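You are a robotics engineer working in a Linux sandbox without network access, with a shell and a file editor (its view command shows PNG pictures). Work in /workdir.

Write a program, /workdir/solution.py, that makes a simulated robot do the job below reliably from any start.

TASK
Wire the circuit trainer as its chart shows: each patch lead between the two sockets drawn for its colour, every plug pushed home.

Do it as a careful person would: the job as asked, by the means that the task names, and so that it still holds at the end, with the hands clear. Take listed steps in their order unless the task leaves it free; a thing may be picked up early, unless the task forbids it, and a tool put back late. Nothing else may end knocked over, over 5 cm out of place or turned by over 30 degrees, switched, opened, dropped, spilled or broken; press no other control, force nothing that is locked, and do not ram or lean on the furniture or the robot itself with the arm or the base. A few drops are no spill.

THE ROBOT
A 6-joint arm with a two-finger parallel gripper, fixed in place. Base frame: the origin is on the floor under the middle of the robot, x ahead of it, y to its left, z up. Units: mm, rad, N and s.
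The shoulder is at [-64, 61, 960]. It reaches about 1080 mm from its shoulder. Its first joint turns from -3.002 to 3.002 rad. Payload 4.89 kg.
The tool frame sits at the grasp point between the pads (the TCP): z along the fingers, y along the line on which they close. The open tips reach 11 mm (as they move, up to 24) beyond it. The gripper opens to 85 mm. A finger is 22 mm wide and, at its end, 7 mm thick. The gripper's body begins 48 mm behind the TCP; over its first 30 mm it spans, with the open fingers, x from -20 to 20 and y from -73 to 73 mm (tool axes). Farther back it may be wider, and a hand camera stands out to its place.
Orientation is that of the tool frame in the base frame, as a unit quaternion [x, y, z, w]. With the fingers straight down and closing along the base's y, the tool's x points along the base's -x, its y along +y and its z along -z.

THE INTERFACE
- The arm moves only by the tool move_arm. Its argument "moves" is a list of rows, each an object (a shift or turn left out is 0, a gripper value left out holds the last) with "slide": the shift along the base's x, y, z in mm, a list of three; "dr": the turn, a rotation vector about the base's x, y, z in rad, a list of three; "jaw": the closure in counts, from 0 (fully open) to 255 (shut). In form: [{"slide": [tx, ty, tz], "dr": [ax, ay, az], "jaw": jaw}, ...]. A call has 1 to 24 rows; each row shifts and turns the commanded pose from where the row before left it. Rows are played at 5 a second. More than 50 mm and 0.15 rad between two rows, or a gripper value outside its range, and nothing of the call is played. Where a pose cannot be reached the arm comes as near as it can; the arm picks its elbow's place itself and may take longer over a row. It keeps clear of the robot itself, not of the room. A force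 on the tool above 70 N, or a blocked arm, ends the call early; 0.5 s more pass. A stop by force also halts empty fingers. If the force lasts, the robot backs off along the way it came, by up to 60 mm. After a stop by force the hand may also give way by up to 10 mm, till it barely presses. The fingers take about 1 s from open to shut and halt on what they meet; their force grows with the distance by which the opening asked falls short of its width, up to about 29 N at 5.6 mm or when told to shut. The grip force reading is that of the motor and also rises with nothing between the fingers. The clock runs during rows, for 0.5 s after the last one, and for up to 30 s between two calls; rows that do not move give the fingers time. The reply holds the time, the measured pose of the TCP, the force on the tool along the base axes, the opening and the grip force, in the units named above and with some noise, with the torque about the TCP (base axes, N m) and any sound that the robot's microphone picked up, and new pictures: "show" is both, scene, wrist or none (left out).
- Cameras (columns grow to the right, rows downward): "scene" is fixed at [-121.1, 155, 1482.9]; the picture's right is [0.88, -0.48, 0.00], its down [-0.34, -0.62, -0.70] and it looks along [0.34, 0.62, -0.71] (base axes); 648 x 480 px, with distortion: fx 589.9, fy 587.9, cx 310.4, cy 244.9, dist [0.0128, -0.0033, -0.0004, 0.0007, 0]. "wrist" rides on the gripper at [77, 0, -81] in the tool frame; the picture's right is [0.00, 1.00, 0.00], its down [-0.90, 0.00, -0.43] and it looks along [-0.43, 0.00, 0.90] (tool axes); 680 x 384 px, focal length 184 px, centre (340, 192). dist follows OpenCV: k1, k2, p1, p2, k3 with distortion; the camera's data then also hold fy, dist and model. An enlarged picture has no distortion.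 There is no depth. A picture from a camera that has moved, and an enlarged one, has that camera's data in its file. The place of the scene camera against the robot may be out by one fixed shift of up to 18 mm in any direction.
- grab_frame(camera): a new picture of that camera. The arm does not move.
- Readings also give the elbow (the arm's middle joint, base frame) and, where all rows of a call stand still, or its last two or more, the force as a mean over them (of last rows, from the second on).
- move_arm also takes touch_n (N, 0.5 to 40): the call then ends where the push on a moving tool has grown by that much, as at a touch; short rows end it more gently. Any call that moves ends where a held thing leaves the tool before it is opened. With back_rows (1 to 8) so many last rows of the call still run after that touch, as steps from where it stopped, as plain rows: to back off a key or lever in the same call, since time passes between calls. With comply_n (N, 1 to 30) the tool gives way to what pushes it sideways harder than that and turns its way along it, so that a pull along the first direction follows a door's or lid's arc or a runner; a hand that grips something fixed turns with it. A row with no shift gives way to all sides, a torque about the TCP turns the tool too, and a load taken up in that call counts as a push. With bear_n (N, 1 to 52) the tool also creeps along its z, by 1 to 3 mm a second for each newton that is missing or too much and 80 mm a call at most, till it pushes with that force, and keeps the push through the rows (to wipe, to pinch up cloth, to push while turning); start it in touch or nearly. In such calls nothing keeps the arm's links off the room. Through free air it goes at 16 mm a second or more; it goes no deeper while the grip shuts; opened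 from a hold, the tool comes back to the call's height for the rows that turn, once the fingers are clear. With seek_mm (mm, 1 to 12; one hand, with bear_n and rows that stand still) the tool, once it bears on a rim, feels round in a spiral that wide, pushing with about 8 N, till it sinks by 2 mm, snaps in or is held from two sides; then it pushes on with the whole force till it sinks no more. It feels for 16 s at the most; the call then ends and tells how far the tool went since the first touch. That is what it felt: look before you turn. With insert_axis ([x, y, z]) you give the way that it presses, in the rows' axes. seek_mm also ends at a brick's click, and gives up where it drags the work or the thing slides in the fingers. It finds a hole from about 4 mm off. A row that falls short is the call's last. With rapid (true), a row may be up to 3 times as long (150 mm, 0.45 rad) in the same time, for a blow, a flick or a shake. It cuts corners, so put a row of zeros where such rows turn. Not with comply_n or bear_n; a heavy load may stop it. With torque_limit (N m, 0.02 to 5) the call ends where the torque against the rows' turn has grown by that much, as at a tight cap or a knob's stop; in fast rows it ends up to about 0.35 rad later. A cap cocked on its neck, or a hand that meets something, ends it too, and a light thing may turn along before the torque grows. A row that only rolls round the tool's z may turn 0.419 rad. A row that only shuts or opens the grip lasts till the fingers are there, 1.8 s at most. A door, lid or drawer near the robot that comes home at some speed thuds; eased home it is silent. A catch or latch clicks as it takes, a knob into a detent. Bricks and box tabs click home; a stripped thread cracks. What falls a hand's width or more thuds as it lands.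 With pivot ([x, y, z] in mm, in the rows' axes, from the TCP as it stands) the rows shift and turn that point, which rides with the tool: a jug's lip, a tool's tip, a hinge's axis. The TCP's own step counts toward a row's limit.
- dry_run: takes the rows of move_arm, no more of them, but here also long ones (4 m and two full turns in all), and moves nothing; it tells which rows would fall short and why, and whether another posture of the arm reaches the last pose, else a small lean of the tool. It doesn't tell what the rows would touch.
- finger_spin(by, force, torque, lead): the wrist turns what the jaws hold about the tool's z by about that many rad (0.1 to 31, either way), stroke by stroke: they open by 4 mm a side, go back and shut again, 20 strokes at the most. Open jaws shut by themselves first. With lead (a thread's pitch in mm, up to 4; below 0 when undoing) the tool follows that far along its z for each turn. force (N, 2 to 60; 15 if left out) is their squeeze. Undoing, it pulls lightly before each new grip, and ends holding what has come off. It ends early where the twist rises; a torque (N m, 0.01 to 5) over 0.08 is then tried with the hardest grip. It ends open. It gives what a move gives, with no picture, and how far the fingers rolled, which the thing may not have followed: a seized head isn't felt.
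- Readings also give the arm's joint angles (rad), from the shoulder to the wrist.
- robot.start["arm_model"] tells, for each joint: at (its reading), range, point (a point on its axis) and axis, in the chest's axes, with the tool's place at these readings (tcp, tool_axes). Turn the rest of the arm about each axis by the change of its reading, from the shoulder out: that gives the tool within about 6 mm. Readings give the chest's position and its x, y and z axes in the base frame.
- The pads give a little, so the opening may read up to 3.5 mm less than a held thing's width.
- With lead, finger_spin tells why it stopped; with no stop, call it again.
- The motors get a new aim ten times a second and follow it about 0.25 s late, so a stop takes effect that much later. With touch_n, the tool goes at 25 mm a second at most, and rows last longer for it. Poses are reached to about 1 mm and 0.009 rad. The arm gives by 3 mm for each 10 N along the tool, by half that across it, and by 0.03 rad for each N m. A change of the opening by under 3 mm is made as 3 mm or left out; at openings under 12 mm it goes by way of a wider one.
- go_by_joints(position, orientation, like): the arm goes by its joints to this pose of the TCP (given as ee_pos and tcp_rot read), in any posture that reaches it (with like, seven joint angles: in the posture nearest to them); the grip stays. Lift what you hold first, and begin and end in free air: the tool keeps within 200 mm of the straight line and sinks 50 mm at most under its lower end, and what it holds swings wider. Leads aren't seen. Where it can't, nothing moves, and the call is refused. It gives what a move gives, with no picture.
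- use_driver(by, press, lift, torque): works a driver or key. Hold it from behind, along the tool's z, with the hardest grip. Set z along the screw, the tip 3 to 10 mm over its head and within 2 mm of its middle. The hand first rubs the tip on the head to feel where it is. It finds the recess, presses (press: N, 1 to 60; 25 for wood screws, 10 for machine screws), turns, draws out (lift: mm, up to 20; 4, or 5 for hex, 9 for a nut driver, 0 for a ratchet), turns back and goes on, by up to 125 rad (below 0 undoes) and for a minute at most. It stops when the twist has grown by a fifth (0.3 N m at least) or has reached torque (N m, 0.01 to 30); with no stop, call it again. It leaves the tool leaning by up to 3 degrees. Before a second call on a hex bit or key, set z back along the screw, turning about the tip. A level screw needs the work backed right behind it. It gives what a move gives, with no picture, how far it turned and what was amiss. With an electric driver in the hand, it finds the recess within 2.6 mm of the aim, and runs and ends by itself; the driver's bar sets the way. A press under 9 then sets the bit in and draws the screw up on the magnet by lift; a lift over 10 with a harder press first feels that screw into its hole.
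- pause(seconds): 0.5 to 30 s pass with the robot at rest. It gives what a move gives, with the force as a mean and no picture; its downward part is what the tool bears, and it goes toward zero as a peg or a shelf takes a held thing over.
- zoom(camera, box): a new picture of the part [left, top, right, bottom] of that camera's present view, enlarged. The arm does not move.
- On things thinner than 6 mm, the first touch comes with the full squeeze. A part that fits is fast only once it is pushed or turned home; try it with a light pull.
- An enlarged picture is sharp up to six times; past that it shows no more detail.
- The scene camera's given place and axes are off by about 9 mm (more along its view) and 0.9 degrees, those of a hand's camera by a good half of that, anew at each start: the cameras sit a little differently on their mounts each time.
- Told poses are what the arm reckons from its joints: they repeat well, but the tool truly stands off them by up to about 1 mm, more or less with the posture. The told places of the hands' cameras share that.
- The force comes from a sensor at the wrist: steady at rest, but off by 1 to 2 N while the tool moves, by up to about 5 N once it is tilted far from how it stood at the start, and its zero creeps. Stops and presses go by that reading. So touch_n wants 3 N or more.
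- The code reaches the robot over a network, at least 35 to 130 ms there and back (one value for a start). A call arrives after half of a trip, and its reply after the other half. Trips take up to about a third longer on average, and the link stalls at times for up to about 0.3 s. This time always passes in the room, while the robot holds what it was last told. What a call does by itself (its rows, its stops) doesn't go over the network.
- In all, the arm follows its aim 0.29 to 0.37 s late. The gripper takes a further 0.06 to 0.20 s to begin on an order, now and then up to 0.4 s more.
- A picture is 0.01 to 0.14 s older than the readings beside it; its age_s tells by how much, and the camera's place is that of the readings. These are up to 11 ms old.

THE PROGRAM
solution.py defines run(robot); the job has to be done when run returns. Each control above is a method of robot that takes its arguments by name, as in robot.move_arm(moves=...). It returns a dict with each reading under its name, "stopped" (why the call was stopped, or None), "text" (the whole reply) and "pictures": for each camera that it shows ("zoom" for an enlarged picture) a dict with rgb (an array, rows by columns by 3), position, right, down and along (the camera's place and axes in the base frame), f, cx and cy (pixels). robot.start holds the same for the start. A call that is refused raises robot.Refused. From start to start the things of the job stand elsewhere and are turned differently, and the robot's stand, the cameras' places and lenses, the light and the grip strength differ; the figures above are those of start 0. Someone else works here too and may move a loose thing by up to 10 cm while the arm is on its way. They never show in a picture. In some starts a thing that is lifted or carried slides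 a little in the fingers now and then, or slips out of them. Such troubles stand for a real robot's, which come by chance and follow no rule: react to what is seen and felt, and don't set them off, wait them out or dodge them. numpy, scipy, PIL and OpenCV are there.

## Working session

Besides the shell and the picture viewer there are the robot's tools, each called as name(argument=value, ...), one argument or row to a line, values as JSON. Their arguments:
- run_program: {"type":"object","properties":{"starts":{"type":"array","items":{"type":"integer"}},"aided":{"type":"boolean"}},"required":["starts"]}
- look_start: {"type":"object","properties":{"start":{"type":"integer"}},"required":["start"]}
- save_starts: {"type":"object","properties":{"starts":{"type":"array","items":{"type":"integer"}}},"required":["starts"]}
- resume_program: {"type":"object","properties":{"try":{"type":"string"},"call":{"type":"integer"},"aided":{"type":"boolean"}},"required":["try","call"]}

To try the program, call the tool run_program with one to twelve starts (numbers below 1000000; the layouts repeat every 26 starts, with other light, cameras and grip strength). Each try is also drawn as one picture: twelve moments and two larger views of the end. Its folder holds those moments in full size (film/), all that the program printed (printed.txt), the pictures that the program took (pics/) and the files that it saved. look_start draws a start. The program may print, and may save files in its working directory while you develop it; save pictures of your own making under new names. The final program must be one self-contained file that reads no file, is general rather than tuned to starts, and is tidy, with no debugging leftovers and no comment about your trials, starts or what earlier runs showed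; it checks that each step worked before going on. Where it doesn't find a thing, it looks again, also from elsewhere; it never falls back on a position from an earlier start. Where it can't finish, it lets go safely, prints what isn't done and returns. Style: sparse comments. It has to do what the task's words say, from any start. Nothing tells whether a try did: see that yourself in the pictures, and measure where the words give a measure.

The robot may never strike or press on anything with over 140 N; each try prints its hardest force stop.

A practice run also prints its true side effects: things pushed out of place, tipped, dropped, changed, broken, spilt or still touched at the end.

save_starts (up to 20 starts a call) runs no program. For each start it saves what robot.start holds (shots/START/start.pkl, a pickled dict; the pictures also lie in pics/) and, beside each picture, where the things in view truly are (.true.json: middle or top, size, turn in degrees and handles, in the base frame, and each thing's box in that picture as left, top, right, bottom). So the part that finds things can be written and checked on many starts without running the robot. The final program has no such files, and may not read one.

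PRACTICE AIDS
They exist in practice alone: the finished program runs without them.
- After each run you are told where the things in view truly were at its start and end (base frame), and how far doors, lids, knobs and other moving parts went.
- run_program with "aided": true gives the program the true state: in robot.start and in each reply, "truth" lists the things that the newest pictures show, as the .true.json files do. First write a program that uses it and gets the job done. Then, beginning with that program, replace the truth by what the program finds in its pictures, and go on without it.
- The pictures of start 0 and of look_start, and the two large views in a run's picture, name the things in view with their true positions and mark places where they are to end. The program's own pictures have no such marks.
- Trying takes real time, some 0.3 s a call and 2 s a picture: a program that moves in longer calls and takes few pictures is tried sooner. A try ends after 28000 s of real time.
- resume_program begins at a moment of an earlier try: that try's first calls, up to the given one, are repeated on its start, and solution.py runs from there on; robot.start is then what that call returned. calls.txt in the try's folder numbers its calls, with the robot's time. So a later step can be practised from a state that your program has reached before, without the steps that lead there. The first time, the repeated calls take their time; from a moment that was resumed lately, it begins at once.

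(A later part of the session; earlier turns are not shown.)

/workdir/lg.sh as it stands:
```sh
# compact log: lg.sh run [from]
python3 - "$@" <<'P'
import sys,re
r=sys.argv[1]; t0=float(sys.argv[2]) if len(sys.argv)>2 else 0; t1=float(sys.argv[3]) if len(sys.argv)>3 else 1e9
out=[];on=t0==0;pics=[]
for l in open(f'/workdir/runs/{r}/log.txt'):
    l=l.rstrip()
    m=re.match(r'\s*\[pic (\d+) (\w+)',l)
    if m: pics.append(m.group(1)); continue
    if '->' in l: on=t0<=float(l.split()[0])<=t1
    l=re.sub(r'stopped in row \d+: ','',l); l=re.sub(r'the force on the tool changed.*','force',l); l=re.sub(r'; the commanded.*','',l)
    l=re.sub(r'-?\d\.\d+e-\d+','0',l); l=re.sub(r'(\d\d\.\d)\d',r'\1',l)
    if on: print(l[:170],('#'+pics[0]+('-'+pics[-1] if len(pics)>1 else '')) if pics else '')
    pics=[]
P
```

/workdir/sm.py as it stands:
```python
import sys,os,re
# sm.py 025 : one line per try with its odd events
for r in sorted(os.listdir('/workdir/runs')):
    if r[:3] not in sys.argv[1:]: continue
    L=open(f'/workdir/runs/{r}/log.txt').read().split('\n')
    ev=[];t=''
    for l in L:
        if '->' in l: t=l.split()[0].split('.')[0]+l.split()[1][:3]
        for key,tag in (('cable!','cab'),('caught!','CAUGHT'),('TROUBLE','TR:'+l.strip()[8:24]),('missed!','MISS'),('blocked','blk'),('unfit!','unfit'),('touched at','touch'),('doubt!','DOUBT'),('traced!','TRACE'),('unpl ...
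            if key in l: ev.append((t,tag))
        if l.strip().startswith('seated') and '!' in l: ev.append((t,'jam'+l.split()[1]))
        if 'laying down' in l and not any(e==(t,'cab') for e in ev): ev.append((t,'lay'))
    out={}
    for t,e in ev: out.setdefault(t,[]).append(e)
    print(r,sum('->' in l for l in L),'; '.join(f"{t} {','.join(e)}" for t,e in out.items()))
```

run_program(
  starts=[78,79,81,84,85,88,89,90,92,94,97,101],
)

```text
start 78: the program ran to its end; ended at 972 s after 587 calls; force stops 0; side effects: none; picture: runs/035_start78/film.png
truly, at the start (base frame, mm): red patch lead middle [299.0, 781.0, 744.0]; red patch plug middle [218.0, 845.0, 745.0], turned 42.0 degrees; red patch plug middle [237.0, 870.0, 745.0], turned 40.0 degrees; orange patch lead middle [193.0, 578.0, 742.0]; orange patch plug middle [105.0, 638.0, 745.0], turned 45.0 degrees; orange patch plug middle [132.0, 665.0, 745.0], turned 45.0 degrees; yellow patch lead middle [190.0, 677.0, 742.0]; yellow patch plug middle [90.0, 709.0, 745.0], turned 62.0 degrees; yellow patch plug middle [108.0, 743.0, 745.0], turned 62.0 degrees; green patch lead middle [127.0, 503.0, 742.0]; green patch plug middle [21.0, 509.0, 745.0], turned 76.0 degrees; green patch plug middle [30.0, 546.0, 745.0], turned 76.0 degrees; blue patch lead middle [378.0, 772.0, 742.0]; blue patch plug middle [318.0, 859.0, 745.0], turned 24.0 degrees; blue patch plug middle [353.0, 874.0, 745.0], turned 24.0 degrees; purple patch lead middle [254.0, 749.0, 742.0]
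truly, at the end (base frame, mm): red patch lead middle [32.0, 615.0, 771.0]; red patch plug middle [14.0, 727.0, 780.0], turned 62.0 degrees; red patch plug middle [-85.0, 628.0, 780.0], turned 45.0 degrees; orange patch lead middle [132.0, 713.0, 788.0]; orange patch plug middle [36.0, 750.0, 780.0], turned 45.0 degrees; orange patch plug middle [113.0, 826.0, 780.0], turned 45.0 degrees; yellow patch lead middle [247.0, 819.0, 766.0]; yellow patch plug middle [135.0, 849.0, 780.0], turned 45.0 degrees; yellow patch plug middle [212.0, 925.0, 780.0], turned -137.0 degrees; green patch lead middle [259.0, 842.0, 765.0]; green patch plug middle [234.0, 948.0, 780.0], turned 45.0 degrees; green patch plug middle [162.0, 876.0, 780.0], turned 137.0 degrees; blue patch lead middle [186.0, 780.0, 779.0]; blue patch plug middle [185.0, 898.0, 780.0], turned 95.0 degrees; blue patch plug middle [63.0, 777.0, 780.0], turned 45.0 degrees; purple patch lead middle [96.0, 677.0, 789.0]
 TROUBLE the fingers shut on nothing
 TROUBLE the lead is caught
All leads are wired as the chart shows, and every plug is home.

start 79: the program ran to its end; ended at 942 s after 563 calls; force stops 0; side effects: none; picture: runs/035_start79/film.png
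truly, at the start (base frame, mm): red patch lead middle [293.0, 738.0, 742.0]; red patch plug middle [204.0, 795.0, 745.0], turned 47.0 degrees; red patch plug middle [230.0, 823.0, 745.0], turned 47.0 degrees; orange patch lead middle [85.0, 591.0, 742.0]; orange patch plug middle [4.0, 659.0, 745.0], turned 40.0 degrees; orange patch plug middle [33.0, 683.0, 745.0], turned 40.0 degrees; yellow patch lead middle [190.0, 614.0, 742.0]; yellow patch plug middle [92.0, 654.0, 745.0], turned 57.0 degrees; yellow patch plug middle [112.0, 686.0, 745.0], turned 57.0 degrees; green patch lead middle [-89.0, 403.0, 742.0]; green patch plug middle [-125.0, 503.0, 745.0], turned 10.0 degrees; green patch plug middle [-88.0, 509.0, 745.0], turned 10.0 degrees; blue patch lead middle [346.0, 819.0, 742.0]; blue patch plug middle [247.0, 856.0, 745.0], turned 60.0 degrees; blue patch plug middle [266.0, 888.0, 745.0], turned 60.0 degrees; purple patch lead middle [185.0, 704.0, 742.0]
truly, at the end (base frame, mm): red patch lead middle [-3.0, 572.0, 761.0]; red patch plug middle [-121.0, 593.0, 780.0], turned 45.0 degrees; red patch plug middle [-22.0, 692.0, 780.0], turned 45.0 degrees; orange patch lead middle [109.0, 683.0, 759.0]; orange patch plug middle [1.0, 715.0, 780.0], turned 45.0 degrees; orange patch plug middle [77.0, 791.0, 780.0], turned 45.0 degrees; yellow patch lead middle [208.0, 788.0, 768.0]; yellow patch plug middle [176.0, 890.0, 780.0], turned -12.0 degrees; yellow patch plug middle [100.0, 814.0, 780.0], turned 45.0 degrees; green patch lead middle [211.0, 797.0, 758.0]; green patch plug middle [199.0, 913.0, 780.0], turned 45.0 degrees; green patch plug middle [127.0, 840.0, 780.0], turned -113.0 degrees; blue patch lead middle [154.0, 743.0, 770.0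]; blue patch plug middle [150.0, 863.0, 780.0], turned 91.0 degrees; blue patch plug middle [28.0, 741.0, 780.0], turned 45.0 degrees; purple patch lead middle [56.0, 638.0, 764.0]
All leads are wired as the chart shows, and every plug is home.

start 81: the program ran to its end; ended at 967 s after 568 calls; force stops 0; side effects: none; picture: runs/035_start81/film.png
truly, at the start (base frame, mm): red patch lead middle [266.0, 711.0, 742.0]; red patch plug middle [202.0, 796.0, 745.0], turned 27.0 degrees; red patch plug middle [236.0, 813.0, 745.0], turned 27.0 degrees; orange patch lead middle [124.0, 598.0, 743.0]; orange patch plug middle [22.0, 640.0, 745.0], turned 59.0 degrees; orange patch plug middle [50.0, 666.0, 745.0], turned 60.0 degrees; yellow patch lead middle [171.0, 627.0, 744.0]; yellow patch plug middle [92.0, 695.0, 745.0], turned 43.0 degrees; yellow patch plug middle [115.0, 716.0, 745.0], turned 40.0 degrees; green patch lead middle [65.0, 394.0, 742.0]; green patch plug middle [-16.0, 462.0, 745.0], turned 40.0 degrees; green patch plug middle [14.0, 487.0, 745.0], turned 40.0 degrees; blue patch lead middle [385.0, 733.0, 742.0]; blue patch plug middle [294.0, 786.0, 745.0], turned 50.0 degrees; blue patch plug middle [319.0, 815.0, 745.0], turned 50.0 degrees; purple patch lead middle [237.0, 651.0, 742.0]
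truly, at the end (base frame, mm): red patch lead middle [-2.0, 575.0, 758.0]; red patch plug middle [-121.0, 593.0, 780.0], turned 45.0 degrees; red patch plug middle [-21.0, 692.0, 780.0], turned 45.0 degrees; orange patch lead middle [105.0, 686.0, 769.0]; orange patch plug middle [1.0, 715.0, 780.0], turned 70.0 degrees; orange patch plug middle [77.0, 791.0, 780.0], turned -135.0 degrees; yellow patch lead middle [208.0, 782.0, 759.0]; yellow patch plug middle [100.0, 813.0, 780.0], turned 45.0 degrees; yellow patch plug middle [176.0, 890.0, 780.0], turned 45.0 degrees; green patch lead middle [227.0, 806.0, 770.0]; green patch plug middle [199.0, 913.0, 780.0], turned 45.0 degrees; green patch plug middle [127.0, 840.0, 780.0], turned -90.0 degrees; blue patch lead middle [153.0, 740.0, 775.0]; blue patch plug middle [150.0, 863.0, 780.0], turned 170.0 degrees; blue patch plug middle [28.0, 741.0, 780.0], turned 45.0 degrees; purple patch lead middle [49.0, 633.0, 763.0]
All leads are wired as the chart shows, and every plug is home.

start 84: the program ran to its end; ended at 1109 s after 603 calls; force stops 0; side effects: none; picture: runs/035_start84/film.png
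truly, at the start (base frame, mm): red patch lead middle [319.0, 782.0, 742.0]; red patch plug middle [230.0, 841.0, 745.0], turned 46.0 degrees; red patch plug middle [257.0, 868.0, 745.0], turned 46.0 degrees; orange patch lead middle [209.0, 594.0, 742.0]; orange patch plug middle [109.0, 627.0, 745.0], turned 62.0 degrees; orange patch plug middle [127.0, 661.0, 745.0], turned 60.0 degrees; yellow patch lead middle [178.0, 666.0, 745.0]; yellow patch plug middle [84.0, 731.0, 745.0], turned 50.0 degrees; yellow patch plug middle [120.0, 740.0, 745.0], turned 54.0 degrees; green patch lead middle [32.0, 457.0, 742.0]; green patch plug middle [-60.0, 511.0, 745.0], turned 49.0 degrees; green patch plug middle [-35.0, 540.0, 745.0], turned 49.0 degrees; blue patch lead middle [426.0, 841.0, 742.0]; blue patch plug middle [328.0, 879.0, 745.0], turned 58.0 degrees; blue patch plug middle [348.0, 912.0, 745.0], turned 58.0 degrees; purple patch lead middle [207.0, 715.0, 743.0]
truly, at the end (base frame, mm): red patch lead middle [31.0, 615.0, 768.0]; red patch plug middle [14.0, 727.0, 780.0], turned 43.0 degrees; red patch plug middle [-85.0, 628.0, 780.0], turned 45.0 degrees; orange patch lead middle [144.0, 725.0, 767.0]; orange patch plug middle [113.0, 826.0, 780.0], turned -133.0 degrees; orange patch plug middle [36.0, 750.0, 780.0], turned 45.0 degrees; yellow patch lead middle [229.0, 812.0, 760.0]; yellow patch plug middle [212.0, 925.0, 780.0], turned 45.0 degrees; yellow patch plug middle [135.0, 849.0, 780.0], turned -125.0 degrees; green patch lead middle [248.0, 835.0, 757.0]; green patch plug middle [234.0, 948.0, 780.0], turned 45.0 degrees; green patch plug middle [162.0, 876.0, 780.0], turned -127.0 degrees; blue patch lead middle [188.0, 777.0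, 769.0]; blue patch plug middle [185.0, 898.0, 780.0], turned -138.0 degrees; blue patch plug middle [63.0, 777.0, 780.0], turned 45.0 degrees; purple patch lead middle [88.0, 677.0, 768.0]
 TROUBLE the lead slipped out
All leads are wired as the chart shows, and every plug is home.

start 85: the program ran to its end; ended at 1017 s after 586 calls; force stops 0; side effects: none; picture: runs/035_start85/film.png
truly, at the start (base frame, mm): red patch lead middle [405.0, 668.0, 742.0]; red patch plug middle [368.0, 768.0, 745.0], turned 10.0 degrees; red patch plug middle [405.0, 774.0, 745.0], turned 10.0 degrees; orange patch lead middle [270.0, 548.0, 742.0]; orange patch plug middle [192.0, 620.0, 745.0], turned 37.0 degrees; orange patch plug middle [222.0, 643.0, 745.0], turned 37.0 degrees; yellow patch lead middle [291.0, 662.0, 744.0]; yellow patch plug middle [197.0, 715.0, 745.0], turned 49.0 degrees; yellow patch plug middle [225.0, 741.0, 745.0], turned 50.0 degrees; green patch lead middle [84.0, 409.0, 742.0]; green patch plug middle [10.0, 485.0, 745.0], turned 34.0 degrees; green patch plug middle [41.0, 507.0, 745.0], turned 34.0 degrees; blue patch lead middle [506.0, 828.0, 742.0]; blue patch plug middle [405.0, 858.0, 745.0], turned 63.0 degrees; blue patch plug middle [422.0, 892.0, 745.0], turned 63.0 degrees; purple patch lead middle [309.0, 664.0, 744.0]
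truly, at the end (base frame, mm): red patch lead middle [137.0, 579.0, 771.0]; red patch plug middle [120.0, 692.0, 780.0], turned 142.0 degrees; red patch plug middle [21.0, 593.0, 780.0], turned 45.0 degrees; orange patch lead middle [244.0, 685.0, 767.0]; orange patch plug middle [219.0, 791.0, 780.0], turned 45.0 degrees; orange patch plug middle [143.0, 715.0, 780.0], turned -133.0 degrees; yellow patch lead middle [351.0, 796.0, 767.0]; yellow patch plug middle [318.0, 890.0, 780.0], turned 45.0 degrees; yellow patch plug middle [242.0, 814.0, 780.0], turned 119.0 degrees; green patch lead middle [372.0, 821.0, 770.0]; green patch plug middle [268.0, 840.0, 780.0], turned 45.0 degrees; green patch plug middle [341.0, 913.0, 780.0], turned -135.0 degrees; blue patch lead middle [293.0, 742.0, 768.0]; blue patch plug middle [291.0, 863.0, 780.0], turned 151.0 degrees; blue patch plug middle [169.0, 741.0, 780.0], turned 45.0 degrees; purple patch lead middle [196.0, 644.0, 769.0]
All leads are wired as the chart shows, and every plug is home.

start 88: the program ran to its end; ended at 963 s after 552 calls; force stops 0; side effects: none; picture: runs/035_start88/film.png
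truly, at the start (base frame, mm): red patch lead middle [387.0, 688.0, 742.0]; red patch plug middle [296.0, 742.0, 745.0], turned 49.0 degrees; red patch plug middle [321.0, 770.0, 745.0], turned 49.0 degrees; orange patch lead middle [217.0, 540.0, 742.0]; orange patch plug middle [126.0, 593.0, 745.0], turned 50.0 degrees; orange patch plug middle [150.0, 622.0, 745.0], turned 50.0 degrees; yellow patch lead middle [214.0, 619.0, 742.0]; yellow patch plug middle [114.0, 676.0, 745.0], turned 54.0 degrees; yellow patch plug middle [172.0, 710.0, 745.0], turned 41.0 degrees; green patch lead middle [-19.0, 439.0, 742.0]; green patch plug middle [-92.0, 517.0, 745.0], turned 33.0 degrees; green patch plug middle [-60.0, 538.0, 745.0], turned 33.0 degrees; blue patch lead middle [365.0, 779.0, 742.0]; blue patch plug middle [299.0, 865.0, 745.0], turned 18.0 degrees; blue patch plug middle [335.0, 877.0, 745.0], turned 18.0 degrees; purple patch lead middle [252.0, 680.0, 742.0]
truly, at the end (base frame, mm): red patch lead middle [63.0, 575.0, 772.0]; red patch plug middle [49.0, 692.0, 780.0], turned 45.0 degrees; red patch plug middle [-50.0, 593.0, 780.0], turned -128.0 degrees; orange patch lead middle [172.0, 683.0, 767.0]; orange patch plug middle [148.0, 791.0, 780.0], turned 45.0 degrees; orange patch plug middle [72.0, 715.0, 780.0], turned -150.0 degrees; yellow patch lead middle [274.0, 785.0, 769.0]; yellow patch plug middle [247.0, 890.0, 780.0], turned 45.0 degrees; yellow patch plug middle [171.0, 814.0, 780.0], turned -90.0 degrees; green patch lead middle [299.0, 808.0, 767.0]; green patch plug middle [270.0, 913.0, 780.0], turned 45.0 degrees; green patch plug middle [198.0, 840.0, 780.0], turned -116.0 degrees; blue patch lead middle [220.0, 743.0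, 766.0]; blue patch plug middle [220.0, 863.0, 780.0], turned -167.0 degrees; blue patch plug middle [99.0, 741.0, 780.0], turned 45.0 degrees; purple patch lead middle [126.0, 639.0, 760.0]
 TROUBLE the lead slipped out
All leads are wired as the chart shows, and every plug is home.

start 89: the program ran to its end; ended at 964 s after 557 calls; force stops 0; side effects: none; picture: runs/035_start89/film.png
truly, at the start (base frame, mm): red patch lead middle [332.0, 749.0, 744.0]; red patch plug middle [237.0, 804.0, 745.0], turned 53.0 degrees; red patch plug middle [265.0, 824.0, 745.0], turned 53.0 degrees; orange patch lead middle [142.0, 596.0, 742.0]; orange patch plug middle [61.0, 664.0, 745.0], turned 41.0 degrees; orange patch plug middle [90.0, 688.0, 745.0], turned 40.0 degrees; yellow patch lead middle [216.0, 667.0, 742.0]; yellow patch plug middle [126.0, 722.0, 745.0], turned 48.0 degrees; yellow patch plug middle [151.0, 750.0, 745.0], turned 48.0 degrees; green patch lead middle [55.0, 457.0, 742.0]; green patch plug middle [-34.0, 516.0, 745.0], turned 47.0 degrees; green patch plug middle [-8.0, 543.0, 745.0], turned 47.0 degrees; blue patch lead middle [358.0, 802.0, 744.0]; blue patch plug middle [290.0, 873.0, 746.0], turned 27.0 degrees; blue patch plug middle [313.0, 905.0, 745.0], turned 33.0 degrees; purple patch lead middle [260.0, 706.0, 742.0]
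truly, at the end (base frame, mm): red patch lead middle [36.0, 614.0, 760.0]; red patch plug middle [-85.0, 628.0, 780.0], turned 45.0 degrees; red patch plug middle [14.0, 727.0, 780.0], turned 45.0 degrees; orange patch lead middle [145.0, 719.0, 759.0]; orange patch plug middle [36.0, 750.0, 780.0], turned 45.0 degrees; orange patch plug middle [113.0, 826.0, 780.0], turned 45.0 degrees; yellow patch lead middle [237.0, 815.0, 761.0]; yellow patch plug middle [135.0, 849.0, 780.0], turned 77.0 degrees; yellow patch plug middle [212.0, 925.0, 780.0], turned -135.0 degrees; green patch lead middle [250.0, 835.0, 758.0]; green patch plug middle [234.0, 948.0, 780.0], turned 45.0 degrees; green patch plug middle [162.0, 876.0, 780.0], turned -121.0 degrees; blue patch lead middle [187.0, 779.0, 767.0]; blue patch plug middle [185.0, 898.0, 780.0], turned 117.0 degrees; blue patch plug middle [63.0, 777.0, 780.0], turned 45.0 degrees; purple patch lead middle [92.0, 674.0, 764.0]
 TROUBLE the lead slipped out
All leads are wired as the chart shows, and every plug is home.

start 90: the program ran to its end; ended at 989 s after 550 calls; force stops 0; side effects: none; picture: runs/035_start90/film.png
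truly, at the start (base frame, mm): red patch lead middle [334.0, 740.0, 742.0]; red patch plug middle [244.0, 798.0, 745.0], turned 47.0 degrees; red patch plug middle [270.0, 826.0, 745.0], turned 47.0 degrees; orange patch lead middle [173.0, 584.0, 742.0]; orange patch plug middle [91.0, 650.0, 745.0], turned 41.0 degrees; orange patch plug middle [120.0, 675.0, 745.0], turned 41.0 degrees; yellow patch lead middle [266.0, 621.0, 742.0]; yellow patch plug middle [174.0, 674.0, 745.0], turned 50.0 degrees; yellow patch plug middle [199.0, 703.0, 745.0], turned 50.0 degrees; green patch lead middle [16.0, 455.0, 742.0]; green patch plug middle [-62.0, 528.0, 745.0], turned 36.0 degrees; green patch plug middle [-31.0, 550.0, 745.0], turned 36.0 degrees; blue patch lead middle [430.0, 711.0, 742.0]; blue patch plug middle [366.0, 795.0, 745.0], turned 28.0 degrees; blue patch plug middle [399.0, 812.0, 745.0], turned 28.0 degrees; purple patch lead middle [251.0, 698.0, 742.0]
truly, at the end (base frame, mm): red patch lead middle [67.0, 579.0, 771.0]; red patch plug middle [49.0, 692.0, 780.0], turned 136.0 degrees; red patch plug middle [-50.0, 593.0, 780.0], turned 45.0 degrees; orange patch lead middle [179.0, 683.0, 759.0]; orange patch plug middle [72.0, 715.0, 780.0], turned 45.0 degrees; orange patch plug middle [148.0, 791.0, 780.0], turned 45.0 degrees; yellow patch lead middle [282.0, 784.0, 764.0]; yellow patch plug middle [171.0, 814.0, 780.0], turned 45.0 degrees; yellow patch plug middle [247.0, 890.0, 780.0], turned 45.0 degrees; green patch lead middle [299.0, 821.0, 764.0]; green patch plug middle [198.0, 840.0, 780.0], turned 45.0 degrees; green patch plug middle [270.0, 913.0, 780.0], turned 43.0 degrees; blue patch lead middle [223.0, 743.0, 766.0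]; blue patch plug middle [220.0, 863.0, 780.0], turned 127.0 degrees; blue patch plug middle [99.0, 741.0, 780.0], turned 45.0 degrees; purple patch lead middle [129.0, 640.0, 763.0]
All leads are wired as the chart shows, and every plug is home.

start 92: the program ran to its end; ended at 1010 s after 577 calls; force stops 0; side effects: none; picture: runs/035_start92/film.png
truly, at the start (base frame, mm): red patch lead middle [310.0, 765.0, 742.0]; red patch plug middle [228.0, 833.0, 745.0], turned 40.0 degrees; red patch plug middle [257.0, 857.0, 745.0], turned 40.0 degrees; orange patch lead middle [126.0, 632.0, 742.0]; orange patch plug middle [37.0, 678.0, 745.0], turned 48.0 degrees; orange patch plug middle [53.0, 715.0, 745.0], turned 50.0 degrees; yellow patch lead middle [156.0, 648.0, 744.0]; yellow patch plug middle [90.0, 733.0, 746.0], turned 30.0 degrees; yellow patch plug middle [126.0, 749.0, 745.0], turned 28.0 degrees; green patch lead middle [-8.0, 526.0, 742.0]; green patch plug middle [-113.0, 536.0, 745.0], turned 74.0 degrees; green patch plug middle [-103.0, 573.0, 745.0], turned 74.0 degrees; blue patch lead middle [348.0, 862.0, 742.0]; blue patch plug middle [259.0, 920.0, 745.0], turned 47.0 degrees; blue patch plug middle [285.0, 948.0, 745.0], turned 47.0 degrees; purple patch lead middle [261.0, 646.0, 742.0]
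truly, at the end (base frame, mm): red patch lead middle [24.0, 610.0, 766.0]; red patch plug middle [14.0, 727.0, 780.0], turned 45.0 degrees; red patch plug middle [-85.0, 628.0, 780.0], turned -134.0 degrees; orange patch lead middle [132.0, 721.0, 765.0]; orange patch plug middle [113.0, 826.0, 780.0], turned 156.0 degrees; orange patch plug middle [36.0, 750.0, 780.0], turned 45.0 degrees; yellow patch lead middle [212.0, 878.0, 760.0]; yellow patch plug middle [212.0, 925.0, 780.0], turned 45.0 degrees; yellow patch plug middle [135.0, 849.0, 780.0], turned 45.0 degrees; green patch lead middle [263.0, 843.0, 766.0]; green patch plug middle [234.0, 948.0, 780.0], turned 45.0 degrees; green patch plug middle [162.0, 876.0, 780.0], turned -87.0 degrees; blue patch lead middle [188.0, 778.0, 766.0]; blue patch plug middle [185.0, 898.0, 780.0], turned -121.0 degrees; blue patch plug middle [63.0, 777.0, 780.0], turned 45.0 degrees; purple patch lead middle [94.0, 678.0, 761.0]
All leads are wired as the chart shows, and every plug is home.

start 94: the program ran to its end; ended at 934 s after 551 calls; force stops 0; side effects: none; picture: runs/035_start94/film.png
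truly, at the start (base frame, mm): red patch lead middle [331.0, 769.0, 742.0]; red patch plug middle [234.0, 812.0, 745.0], turned 56.0 degrees; red patch plug middle [256.0, 844.0, 745.0], turned 56.0 degrees; orange patch lead middle [203.0, 566.0, 742.0]; orange patch plug middle [106.0, 609.0, 745.0], turned 56.0 degrees; orange patch plug middle [127.0, 640.0, 745.0], turned 56.0 degrees; yellow patch lead middle [242.0, 615.0, 742.0]; yellow patch plug middle [155.0, 676.0, 745.0], turned 44.0 degrees; yellow patch plug middle [183.0, 702.0, 745.0], turned 44.0 degrees; green patch lead middle [83.0, 484.0, 743.0]; green patch plug middle [-23.0, 484.0, 745.0], turned 81.0 degrees; green patch plug middle [-16.0, 521.0, 745.0], turned 81.0 degrees; blue patch lead middle [407.0, 802.0, 742.0]; blue patch plug middle [327.0, 870.0, 745.0], turned 39.0 degrees; blue patch plug middle [356.0, 894.0, 745.0], turned 39.0 degrees; purple patch lead middle [267.0, 694.0, 742.0]
truly, at the end (base frame, mm): red patch lead middle [67.0, 581.0, 767.0]; red patch plug middle [49.0, 692.0, 780.0], turned -135.0 degrees; red patch plug middle [-50.0, 593.0, 780.0], turned 45.0 degrees; orange patch lead middle [179.0, 683.0, 758.0]; orange patch plug middle [72.0, 715.0, 780.0], turned 45.0 degrees; orange patch plug middle [148.0, 791.0, 780.0], turned 45.0 degrees; yellow patch lead middle [282.0, 784.0, 762.0]; yellow patch plug middle [171.0, 814.0, 780.0], turned 45.0 degrees; yellow patch plug middle [247.0, 890.0, 780.0], turned 45.0 degrees; green patch lead middle [306.0, 808.0, 760.0]; green patch plug middle [198.0, 840.0, 780.0], turned 45.0 degrees; green patch plug middle [270.0, 913.0, 780.0], turned 45.0 degrees; blue patch lead middle [223.0, 742.0,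 766.0]; blue patch plug middle [220.0, 863.0, 780.0], turned 37.0 degrees; blue patch plug middle [99.0, 741.0, 780.0], turned 45.0 degrees; purple patch lead middle [127.0, 639.0, 762.0]
All leads are wired as the chart shows, and every plug is home.

start 97: the program ran to its end; ended at 1179 s after 672 calls; force stops 0; side effects: none; picture: runs/035_start97/film.png
truly, at the start (base frame, mm): red patch lead middle [321.0, 742.0, 742.0]; red patch plug middle [247.0, 818.0, 745.0], turned 34.0 degrees; red patch plug middle [279.0, 839.0, 745.0], turned 34.0 degrees; orange patch lead middle [147.0, 580.0, 742.0]; orange patch plug middle [66.0, 649.0, 745.0], turned 39.0 degrees; orange patch plug middle [96.0, 673.0, 745.0], turned 39.0 degrees; yellow patch lead middle [170.0, 685.0, 742.0]; yellow patch plug middle [78.0, 740.0, 745.0], turned 50.0 degrees; yellow patch plug middle [105.0, 767.0, 745.0], turned 50.0 degrees; green patch lead middle [-28.0, 466.0, 742.0]; green patch plug middle [-104.0, 540.0, 745.0], turned 35.0 degrees; green patch plug middle [-73.0, 562.0, 745.0], turned 35.0 degrees; blue patch lead middle [358.0, 834.0, 742.0]; blue patch plug middle [293.0, 918.0, 745.0], turned 27.0 degrees; blue patch plug middle [327.0, 935.0, 745.0], turned 27.0 degrees; purple patch lead middle [243.0, 662.0, 744.0]
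truly, at the end (base frame, mm): red patch lead middle [23.0, 610.0, 771.0]; red patch plug middle [14.0, 727.0, 780.0], turned 45.0 degrees; red patch plug middle [-85.0, 628.0, 780.0], turned 50.0 degrees; orange patch lead middle [136.0, 725.0, 760.0]; orange patch plug middle [113.0, 826.0, 780.0], turned 45.0 degrees; orange patch plug middle [36.0, 750.0, 780.0], turned 45.0 degrees; yellow patch lead middle [234.0, 831.0, 755.0]; yellow patch plug middle [212.0, 925.0, 780.0], turned 45.0 degrees; yellow patch plug middle [136.0, 849.0, 780.0], turned 45.0 degrees; green patch lead middle [263.0, 844.0, 765.0]; green patch plug middle [234.0, 948.0, 780.0], turned 45.0 degrees; green patch plug middle [162.0, 876.0, 780.0], turned -143.0 degrees; blue patch lead middle [188.0, 777.0, 768.0]; blue patch plug middle [185.0, 898.0, 780.0], turned -127.0 degrees; blue patch plug middle [63.0, 777.0, 780.0], turned 45.0 degrees; purple patch lead middle [93.0, 674.0, 765.0]
 TROUBLE the fingers shut on nothing
 TROUBLE the fingers met something
 TROUBLE the fingers met something
 TROUBLE the fingers met something
 TROUBLE the fingers met something
 TROUBLE the fingers met something
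All leads are wired as the chart shows, and every plug is home.

start 101: the program ran to its end; ended at 1107 s after 616 calls; force stops 0; side effects: none; picture: runs/035_start101/film.png
truly, at the start (base frame, mm): red patch lead middle [324.0, -530.0, 742.0]; red patch plug middle [426.0, -558.0, 745.0], turned -114.0 degrees; red patch plug middle [410.0, -592.0, 745.0], turned -114.0 degrees; orange patch lead middle [497.0, -335.0, 742.0]; orange patch plug middle [589.0, -388.0, 745.0], turned -130.0 degrees; orange patch plug middle [565.0, -417.0, 745.0], turned -130.0 degrees; yellow patch lead middle [428.0, -439.0, 743.0]; yellow patch plug middle [534.0, -448.0, 745.0], turned -110.0 degrees; yellow patch plug middle [522.0, -489.0, 745.0], turned -104.0 degrees; green patch lead middle [736.0, -191.0, 742.0]; green patch plug middle [770.0, -291.0, 745.0], turned -171.0 degrees; green patch plug middle [733.0, -297.0, 745.0], turned -171.0 degrees; blue patch lead middle [192.0, -543.0, 742.0]; blue patch plug middle [297.0, -552.0, 745.0], turned -105.0 degrees; blue patch plug middle [287.0, -589.0, 745.0], turned -105.0 degrees; purple patch lead middle [415.0, -435.0, 745.0]
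truly, at the end (base frame, mm): red patch lead middle [605.0, -332.0, 770.0]; red patch plug middle [623.0, -444.0, 780.0], turned -59.0 degrees; red patch plug middle [722.0, -345.0, 780.0], turned -135.0 degrees; orange patch lead middle [493.0, -434.0, 759.0]; orange patch plug middle [600.0, -467.0, 780.0], turned -135.0 degrees; orange patch plug middle [524.0, -543.0, 780.0], turned -135.0 degrees; yellow patch lead middle [397.0, -532.0, 777.0]; yellow patch plug middle [425.0, -642.0, 780.0], turned 45.0 degrees; yellow patch plug middle [501.0, -566.0, 780.0], turned 45.0 degrees; green patch lead middle [375.0, -560.0, 766.0]; green patch plug middle [402.0, -665.0, 780.0], turned -135.0 degrees; green patch plug middle [474.0, -593.0, 780.0], turned 57.0 degrees; blue patch lead middle [448.0, -497.0, 776.0]; blue patch plug middle [451.0, -615.0, 780.0], turned 37.0 degrees; blue patch plug middle [573.0, -494.0, 780.0], turned -135.0 degrees; purple patch lead middle [546.0, -390.0, 765.0]
 TROUBLE the lead is caught
 TROUBLE no loose plug is in sight
All leads are wired as the chart shows, and every plug is home.
```

```bash
cd /workdir; python3 sm.py 035; sh lg.sh 035_start97 | grep -n -E "TROUBLE|->" | head -60
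```

```text
035_start101 17 797yel cab,CAUGHT,TR:the lead is caug,TR:no loose plug is; 833yel cab; 884yel cab
035_start78 17 727yel cab,TR:the fingers shut; 754yel CAUGHT,TR:the lead is caug; 783yel cab
035_start79 15 743yel cab; 853yel jam5.25
035_start81 15 155red blk; 343yel jam4.5; 597gre unfit,lay,CAUGHT; 765pur blk
035_start84 17 550pur cab,CAUGHT; 723blu stop,TR:the lead slipped; 891yel cab
035_start85 16 628gre jam5.25; 709gre lay,CAUGHT; 815yel cab
035_start88 15 766yel cab,stop,TR:the lead slipped
035_start89 15 455pur blk; 760yel cab,stop,TR:the lead slipped
035_start90 15 786yel cab
035_start92 15 103bla unfit,lay; 462gre jam5.75; 914blu jam4.75
035_start94 15 746yel cab
035_start97 22 353yel TR:the fingers shut; 380yel cab,touch,TR:the fingers met ; 406yel cab,touch,TR:the fingers met ; 432yel cab,touch,TR:the fingers met ; 458yel cab,touch,TR:the fingers met ; 482yel cab,touch,TR:the fingers met ; 507yel cab; 672ora unfit,lay,CAUGHT
23:33.7 black -> 3 [-80. 204. 5.5] -0.17 0.92 
42:103.5 black -> 1 [-192. 216. 5.5] 1.83 0.95 
59:157.8 red -> 4 [-116. -142. 5.5] -0.26 0.98 
77:229.9 red -> 0 [-186. 188. 5.5] 1.74 0.98 
93:284.4 yellow -> 9 [-48. -6. 5.5] 0.08 0.98 
110:353.0 yellow -> 12 [ -50. -102. 5.5] -0.26 0.87 
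114: TROUBLE the fingers shut on nothing 
120:380.9 yellow -> 12 [-28. -98. 5.5] -0.17 0.73 
124: TROUBLE the fingers met something 
130:406.7 yellow -> 12 [-28. -98. 5.5] -0.17 0.91 
134: TROUBLE the fingers met something 
140:432.6 yellow -> 12 [-28. -98. 5.5] -0.17 0.93 
144: TROUBLE the fingers met something 
150:458.0 yellow -> 12 [-24. -98. 5.5] -0.17 0.92 
154: TROUBLE the fingers met something 
160:482.8 yellow -> 12 [-26. -98. 5.5] -0.17 0.92 
164: TROUBLE the fingers met something 
170:507.7 yellow -> 12 [-42. -98. 5.5] 0.08 0.60 
182:550.6 yellow -> 12 [-46. -54. 5.5] 0.43 0.99 
197:603.3 orange -> 5 [-110. 68. 5.5] -0.08 0.98 
213:672.3 orange -> 8 [-224. -66. 5.5] -1.83 0.98 
227:724.6 orange -> 8 [-106. -8. 5.5] -1.48 0.94 
241:776.5 green -> 13 [-62. 304. 5.5] -0.17 0.98 
256:850.4 green -> 10 [-190. -116. 5.5] 1.65 0.94 
269:902.1 purple -> 7 [-126. -72. 5.5] -0.26 0.97 
283:971.6 purple -> 2 [-180. 100. 5.5] 1.48 0.98 
295:1025.2 blue -> 6 [ -86. -282. 5.5] -0.34 0.99 
308:1094.7 blue -> 11 [-208. -108. 5.5] -1.91 0.98 
```

```bash
cd /workdir && sh lg.sh 035_start97 280 560; echo; sh lg.sh 035_start88 700 900; echo; sh lg.sh 035_start89 750 800; cat kv.py | head -30
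```

```text
284.4 yellow -> 9 [-48. -6. 5.5] 0.08 0.98 
 plug [-49.5 -7. 6. ] 0.08 0.0 0.84 grip [-4.94 -0.43 20.8] [0.09 0.15 0. ] 23 0.10 #54-56
 there 0.99 #57
 gripped 10.8 42.2 [-0.06 -0.62 0.01] [ 0.33 -0.24 0.62] 
 lifted 10.8 
 land at (-237.8, -154.5) 
 in hand [-0.52 -0.68 0.54] 0.28 1.41 #58
 in hand [ 0.13 -0.82 0.14] -0.28 1.35 #59-60
 entered [-10.1 0.14 -0.48] [-4.66 1.28 1.3 ] 
 pushed [ 0.6 0.26 -0.08] [-14.6 4.61 0.91] 
 held gap -0.25 #61
 seated -0.0 #62
 orange 0 [4.7, 0.9] #63-64
 yellow None [-4.8] 
 green 0 [1.9, 1.3] 
 blue 6 [8.5, 7.4] 
 purple 5 [6.6, 5.9] 
353.0 yellow -> 12 [ -50. -102. 5.5] -0.26 0.87 
 plug [ -50.2 -103. 6.25] -0.32 -0.01 0.84 grip [-14.4 6.96 21.7 ] [-0.32 0.45 0. ] 23 0.80 #65-67
 there 0.99 #68
 gripped 2.8 41.5 [0.84 0.59 3.98] [ 0.09 -0.85 2.04] 
 TROUBLE the fingers shut on nothing 
 orange 0 [4.7, 0.9] #69-70
 yellow None [-4.2] 
 green 0 [1.9, 1.1] 
 blue 6 [7.5, 8.3] 
 purple 5 [5.8, 7.1] 
380.9 yellow -> 12 [-28. -98. 5.5] -0.17 0.73 
 plug [-28.5 -98. 7.5] -0.19 -0.06 0.87 grip [-50.8 10.2 17. ] [-0.2 0. 0. ] 15 2.94 cable! #71-73
 there 0.84 #74
 touched at! [0.79 0.04 3.8 ] [1.06 0.35 1.8 ] 
 TROUBLE the fingers met something 
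 orange 0 [0.5, 3.6] #75-76
 yellow None [-3.5] 
 green 0 [0.7, 1.3] 
 blue 6 [7.6, 8.6] 
 purple 5 [8.2, 7.5] 
406.7 yellow -> 12 [-28. -98. 5.5] -0.17 0.91 
 plug [-28.2 -98. 7. ] -0.19 -0.05 0.88 grip [-39.1 7.92 17.5 ] [-0.2 0. 0. ] 15 3.11 cable! #77-79
 there 0.67 #80
 touched at! [ 0.35 -0.23 3.7 ] [ 0.57 -0.28 3. ] 
 TROUBLE the fingers met something 
 orange 0 [0.6, 3.7] #81-82
 yellow None [-3.5] 
 green 0 [0.8, 1.4] 
 blue 6 [8.5, 7.7] 
 purple 5 [7.6, 8.3] 
432.6 yellow -> 12 [-28. -98. 5.5] -0.17 0.93 
 plug [-28.2 -97.7 7. ] -0.18 -0.03 0.86 grip [-51.0 9.66 17.5 ] [-0.19 0. 0. ] 15 4.00 cable! #83-85
 there 0.98 #86
 touched at! [ 0.09 -0.5 3.7 ] [0.43 0.99 1.7 ] 
 TROUBLE the fingers met something 
 orange 0 [5.8, 1.9] #87-88
 yellow None [-5.7] 
 green 0 [2.3, 1.9] 
 blue 6 [7.4, 8.4] 
 purple 5 [6.9, 6.9] 
458.0 yellow -> 12 [-24. -98. 5.5] -0.17 0.92 
 plug [-28.2 -97.7 7.25] -0.18 -0.06 0.88 grip [-39.2 7.42 17.2] [-0.19 0. 0. ] 15 4.16 cable! #89-91
 there 0.86 #92
 touched at! [-0.43 -0.41 3.5 ] [0.64 0.07 2.2 ] 
 TROUBLE the fingers met something 
 orange 0 [5.8, 1.8] #93-94
 yellow None [-4.7] 
 green 0 [2.3, 1.9] 
 blue 6 [7.6, 8.1] 
 purple 5 [6.8, 7.0] 
482.8 yellow -> 12 [-26. -98. 5.5] -0.17 0.92 
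 plug [-28.2 -97.7 7. ] -0.19 -0.05 0.86 grip [-74.7 12.6 17.5 ] [-0.1 0. 0. ] 15 4.35 cable! #95-97
 there 0.98 #98
 touched at! [-0.18 -0.86 11.1 ] [-0.14 -0.28 1.2 ] 
 TROUBLE the fingers met something 
 orange 0 [3.9, 0.2] #99-100
 yellow None [-3.2] 
 green 0 [2.1, 1.1] 
 blue 6 [7.6, 9.1] 
 purple 5 [7.2, 7.7] 
507.7 yellow -> 12 [-42. -98. 5.5] 0.08 0.60 
 plug [-28. -97.7 6.75] -0.19 -0.05 0.87 grip [-133.7 -4.37 19.9] [0.9 0.3 0. ] 15 4.63 cable! #101-103
 there 0.61 #104
 gripped 2.0 41.7 [ 0.11 -0.35 -0.55] [ 0.01 -0.04 0.12] 
 lifted 2.0 
 laying down! 
 lay down at -110.0 6.29 1.12 from [-150.8 -113.7 130. ] [-13. -86. 40.5] 
 orange 0 [3.8, 0.1] #105-106
 yellow None [-5.0] 
 green 0 [2.0, 1.2] 
 blue 6 [8.9, 7.5] 
 purple 5 [8.4, 7.0] 
550.6 yellow -> 12 [-46. -54. 5.5] 0.43 0.99 
 plug [-46.7 -53.7 8. ] 0.39 0.1 0.81 grip [-5.81 1.13 21.8] [ 0.4 0.15 -0.15] 23 0.50 #107-109
 there 0.99 #110
 gripped 11.2 41.4 [ 0.23 -0.46 0.63] [-0.78 -0.17 0.07] 
 lifted 11.2 
 in hand [-0.05 -0.53 0.35] 0.85 1.22 #111
 in hand [ 0.49 -0.82 0.44] 0.85 1.27 #112-113
 entered [-10.5 -0.51 0.14] [-4.45 0.5 -0.1 ] 
 pushed [ 0.32 -0.67 0.34] [-14.0 2.85 1.38] 
 held gap -0.25 #114
 seated -0.25 #115
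 orange 0 [4.7, 0.9] #116-117
 green 0 [1.2, 1.9] 
 blue 6 [7.4, 8.2] 
 purple 5 [5.9, 6.4] 

714.6 green -> 10 [-196. -90. 5.5] 1.74 0.98 
 plug [-196. -88.5 6.5] 1.74 0.03 0.87 grip [ 0.37 -4.97 21.3] [1.65 0.15 0. ] 23 0.50 #131-133
 there 1.0 #134
 gripped 11.2 41.9 [ 0.42 -0.99 -1.1 ] [-0.44 -0.38 0.4 ] 
 lifted 11.2 
 in hand [ 0.73 -0.6 0.41] -2.00 1.37 #135
 in hand [ 0.65 -0.45 0.14] -2.29 1.25 #136-137
 entered [-7.73 -0.1 -0.07] [-1.34 -1.06 0.4 ] 
 pushed [ 0.05 -0.24 0.23] [-21.1 5.15 2.25] 
 held gap -0.5 #138
 seated -0.25 #139
 yellow 0 [7.5, 5.3] #140-141
766.3 yellow -> 12 [-70. 50. 5.5] 0.17 0.45 
 plug [-66. 49.2 6.25] 0.14 0.0 0.64 grip [-110.9 -1.73 18.2] [-0.15 0. 0. ] 15 2.53 cable! #142-144
 there 0.67 #145
 gripped 2.5 41.8 [-0.33 -0.64 -0.57] [ 0.42 -0.38 0.73] 
 lifted 1.7 
 laying down! 
 lay down at -250.0 64.2 1.5 from [-248. 64.2 130. ] [-90. -14. 5.5] 
 STOP the held thing left the tool 
 TROUBLE the lead slipped out 
 yellow 0 [0.5, 3.5] #146-147
814.2 yellow -> 12 [-238. 50. 5.5] 0.95 0.99 
 plug [-237.5 50.7 6. ] 0.97 0.0 0.83 grip [-2.8 -4.1 20.8] [0.97 0.15 0. ] 23 0.05 #148-150
 there 0.99 #151
 gripped 11.2 41.5 [-0.53 -1.39 -1.26] [-0.42 0.09 0.25] 
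 lifted 11.2 
 land at (-201.7, -21.2) 
 in hand [-0.24 -0.53 0.81] 0 1.44 #152
 in hand [ 0.18 -0.3 0.71] -0.85 1.25 #153-154
 entered [-10.0 0.06 0.15] [-5.37 1.56 1.4 ] 
 pushed [-0.07 -0.02 0.25] [-12.4 4.21 1.96] 
 held gap -0.5 #155
 seated -0.25 #156
 yellow None [-6.9] #157-158
883.9 yellow -> 9 [-192. -66. 5.5] 1.74 0.94 
 plug [-191.7 -65. 6. ] 1.74 0.0 0.81 grip [ 0.37 -4.95 20.8] [1.65 0.15 0. ] 23 0.40 #159-161
 there 0.99 #162
 gripped 11.2 42.0 [-0.48 -1.6 -1.11] [ 0.34 0.35 -0.15] 
 lifted 11.2 
 in hand [ 0.52 -0.37 0.51] 0 1.48 #163
 in hand [ 0.49 -0.22 -0.04] -1.71 1.29 #164-165
 entered [-9.91 -0.2 -0.56] [-6.29 1.35 1.7 ] 
 pushed [0.28 0.08 0.24] [-17.2 2.29 0.71] 
 held gap -0.5 #166
 seated -0.0 #167
 check 0 0.25 #168-170
 check 1 -0.0 #171
 check 2 -0.0 #172
 check 3 -0.25 #173
 check 4 -0.0 #174
 check 5 0.25 #175
 check 6 -0.25 #176
 check 7 -0.25 #177
 check 8 0.25 #178
 check 9 -0.0 #179
 check 10 -0.0 #180
 check 11 -0.25 #181
 check 12 -0.5 #182
 check 13 -0.5 #183

760.8 yellow -> 12 [-94. -28. 5.5] 0.08 0.63 
 plug [-93.7 -28.2 5.75] 0.04 0.0 0.61 grip [-86.9 -9.14 18.7] [0.15 0. 0. ] 15 2.37 cable! #142-144
 there 0.82 #145
 gripped 2.8 22.9 [-0.73 -0.57 0.66] [-0.27 -0.1 0.38] 
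 lifted 1.6 
 laying down! 
 lay down at -236.0 -50.5 -1.12 from [-247.6 -50.5 130. ] [-94. -28. 5.5] 
 STOP the held thing left the tool 
 TROUBLE the lead slipped out 
 yellow 0 [0.3, 3.9] #146-147
import pickle,sys,cv2,numpy as np
# usage: kv.py cols scale run:idx,idx ...
cols=int(sys.argv[1]); sc=float(sys.argv[2]); ims=[]
for a in sys.argv[3:]:
    r,ix=a.split(':'); K=pickle.load(open(f'runs/{r}/keep.pkl','rb'))
    for i in ix.split(','):
        k=K[int(i)]; im=cv2.imdecode(k['pic']['rgb'],1); im=cv2.resize(im,None,fx=sc,fy=sc,interpolation=cv2.INTER_AREA)
        cv2.putText(im,f"{r.split('start')[1]}:{i} {k['who']}",(4,14),0,0.5,(255,255,255),1); ims.append(im)
while len(ims)%cols: ims.append(ims[0]*0)
cv2.imwrite('view/a.png',np.vstack([np.hstack(ims[k:k+cols]) for k in range(0,len(ims),cols)]))
```

```bash
cd /workdir && python3 kv.py 2 1 035_start97:67,68,73,74,86,98
```

```text
(no output)
```

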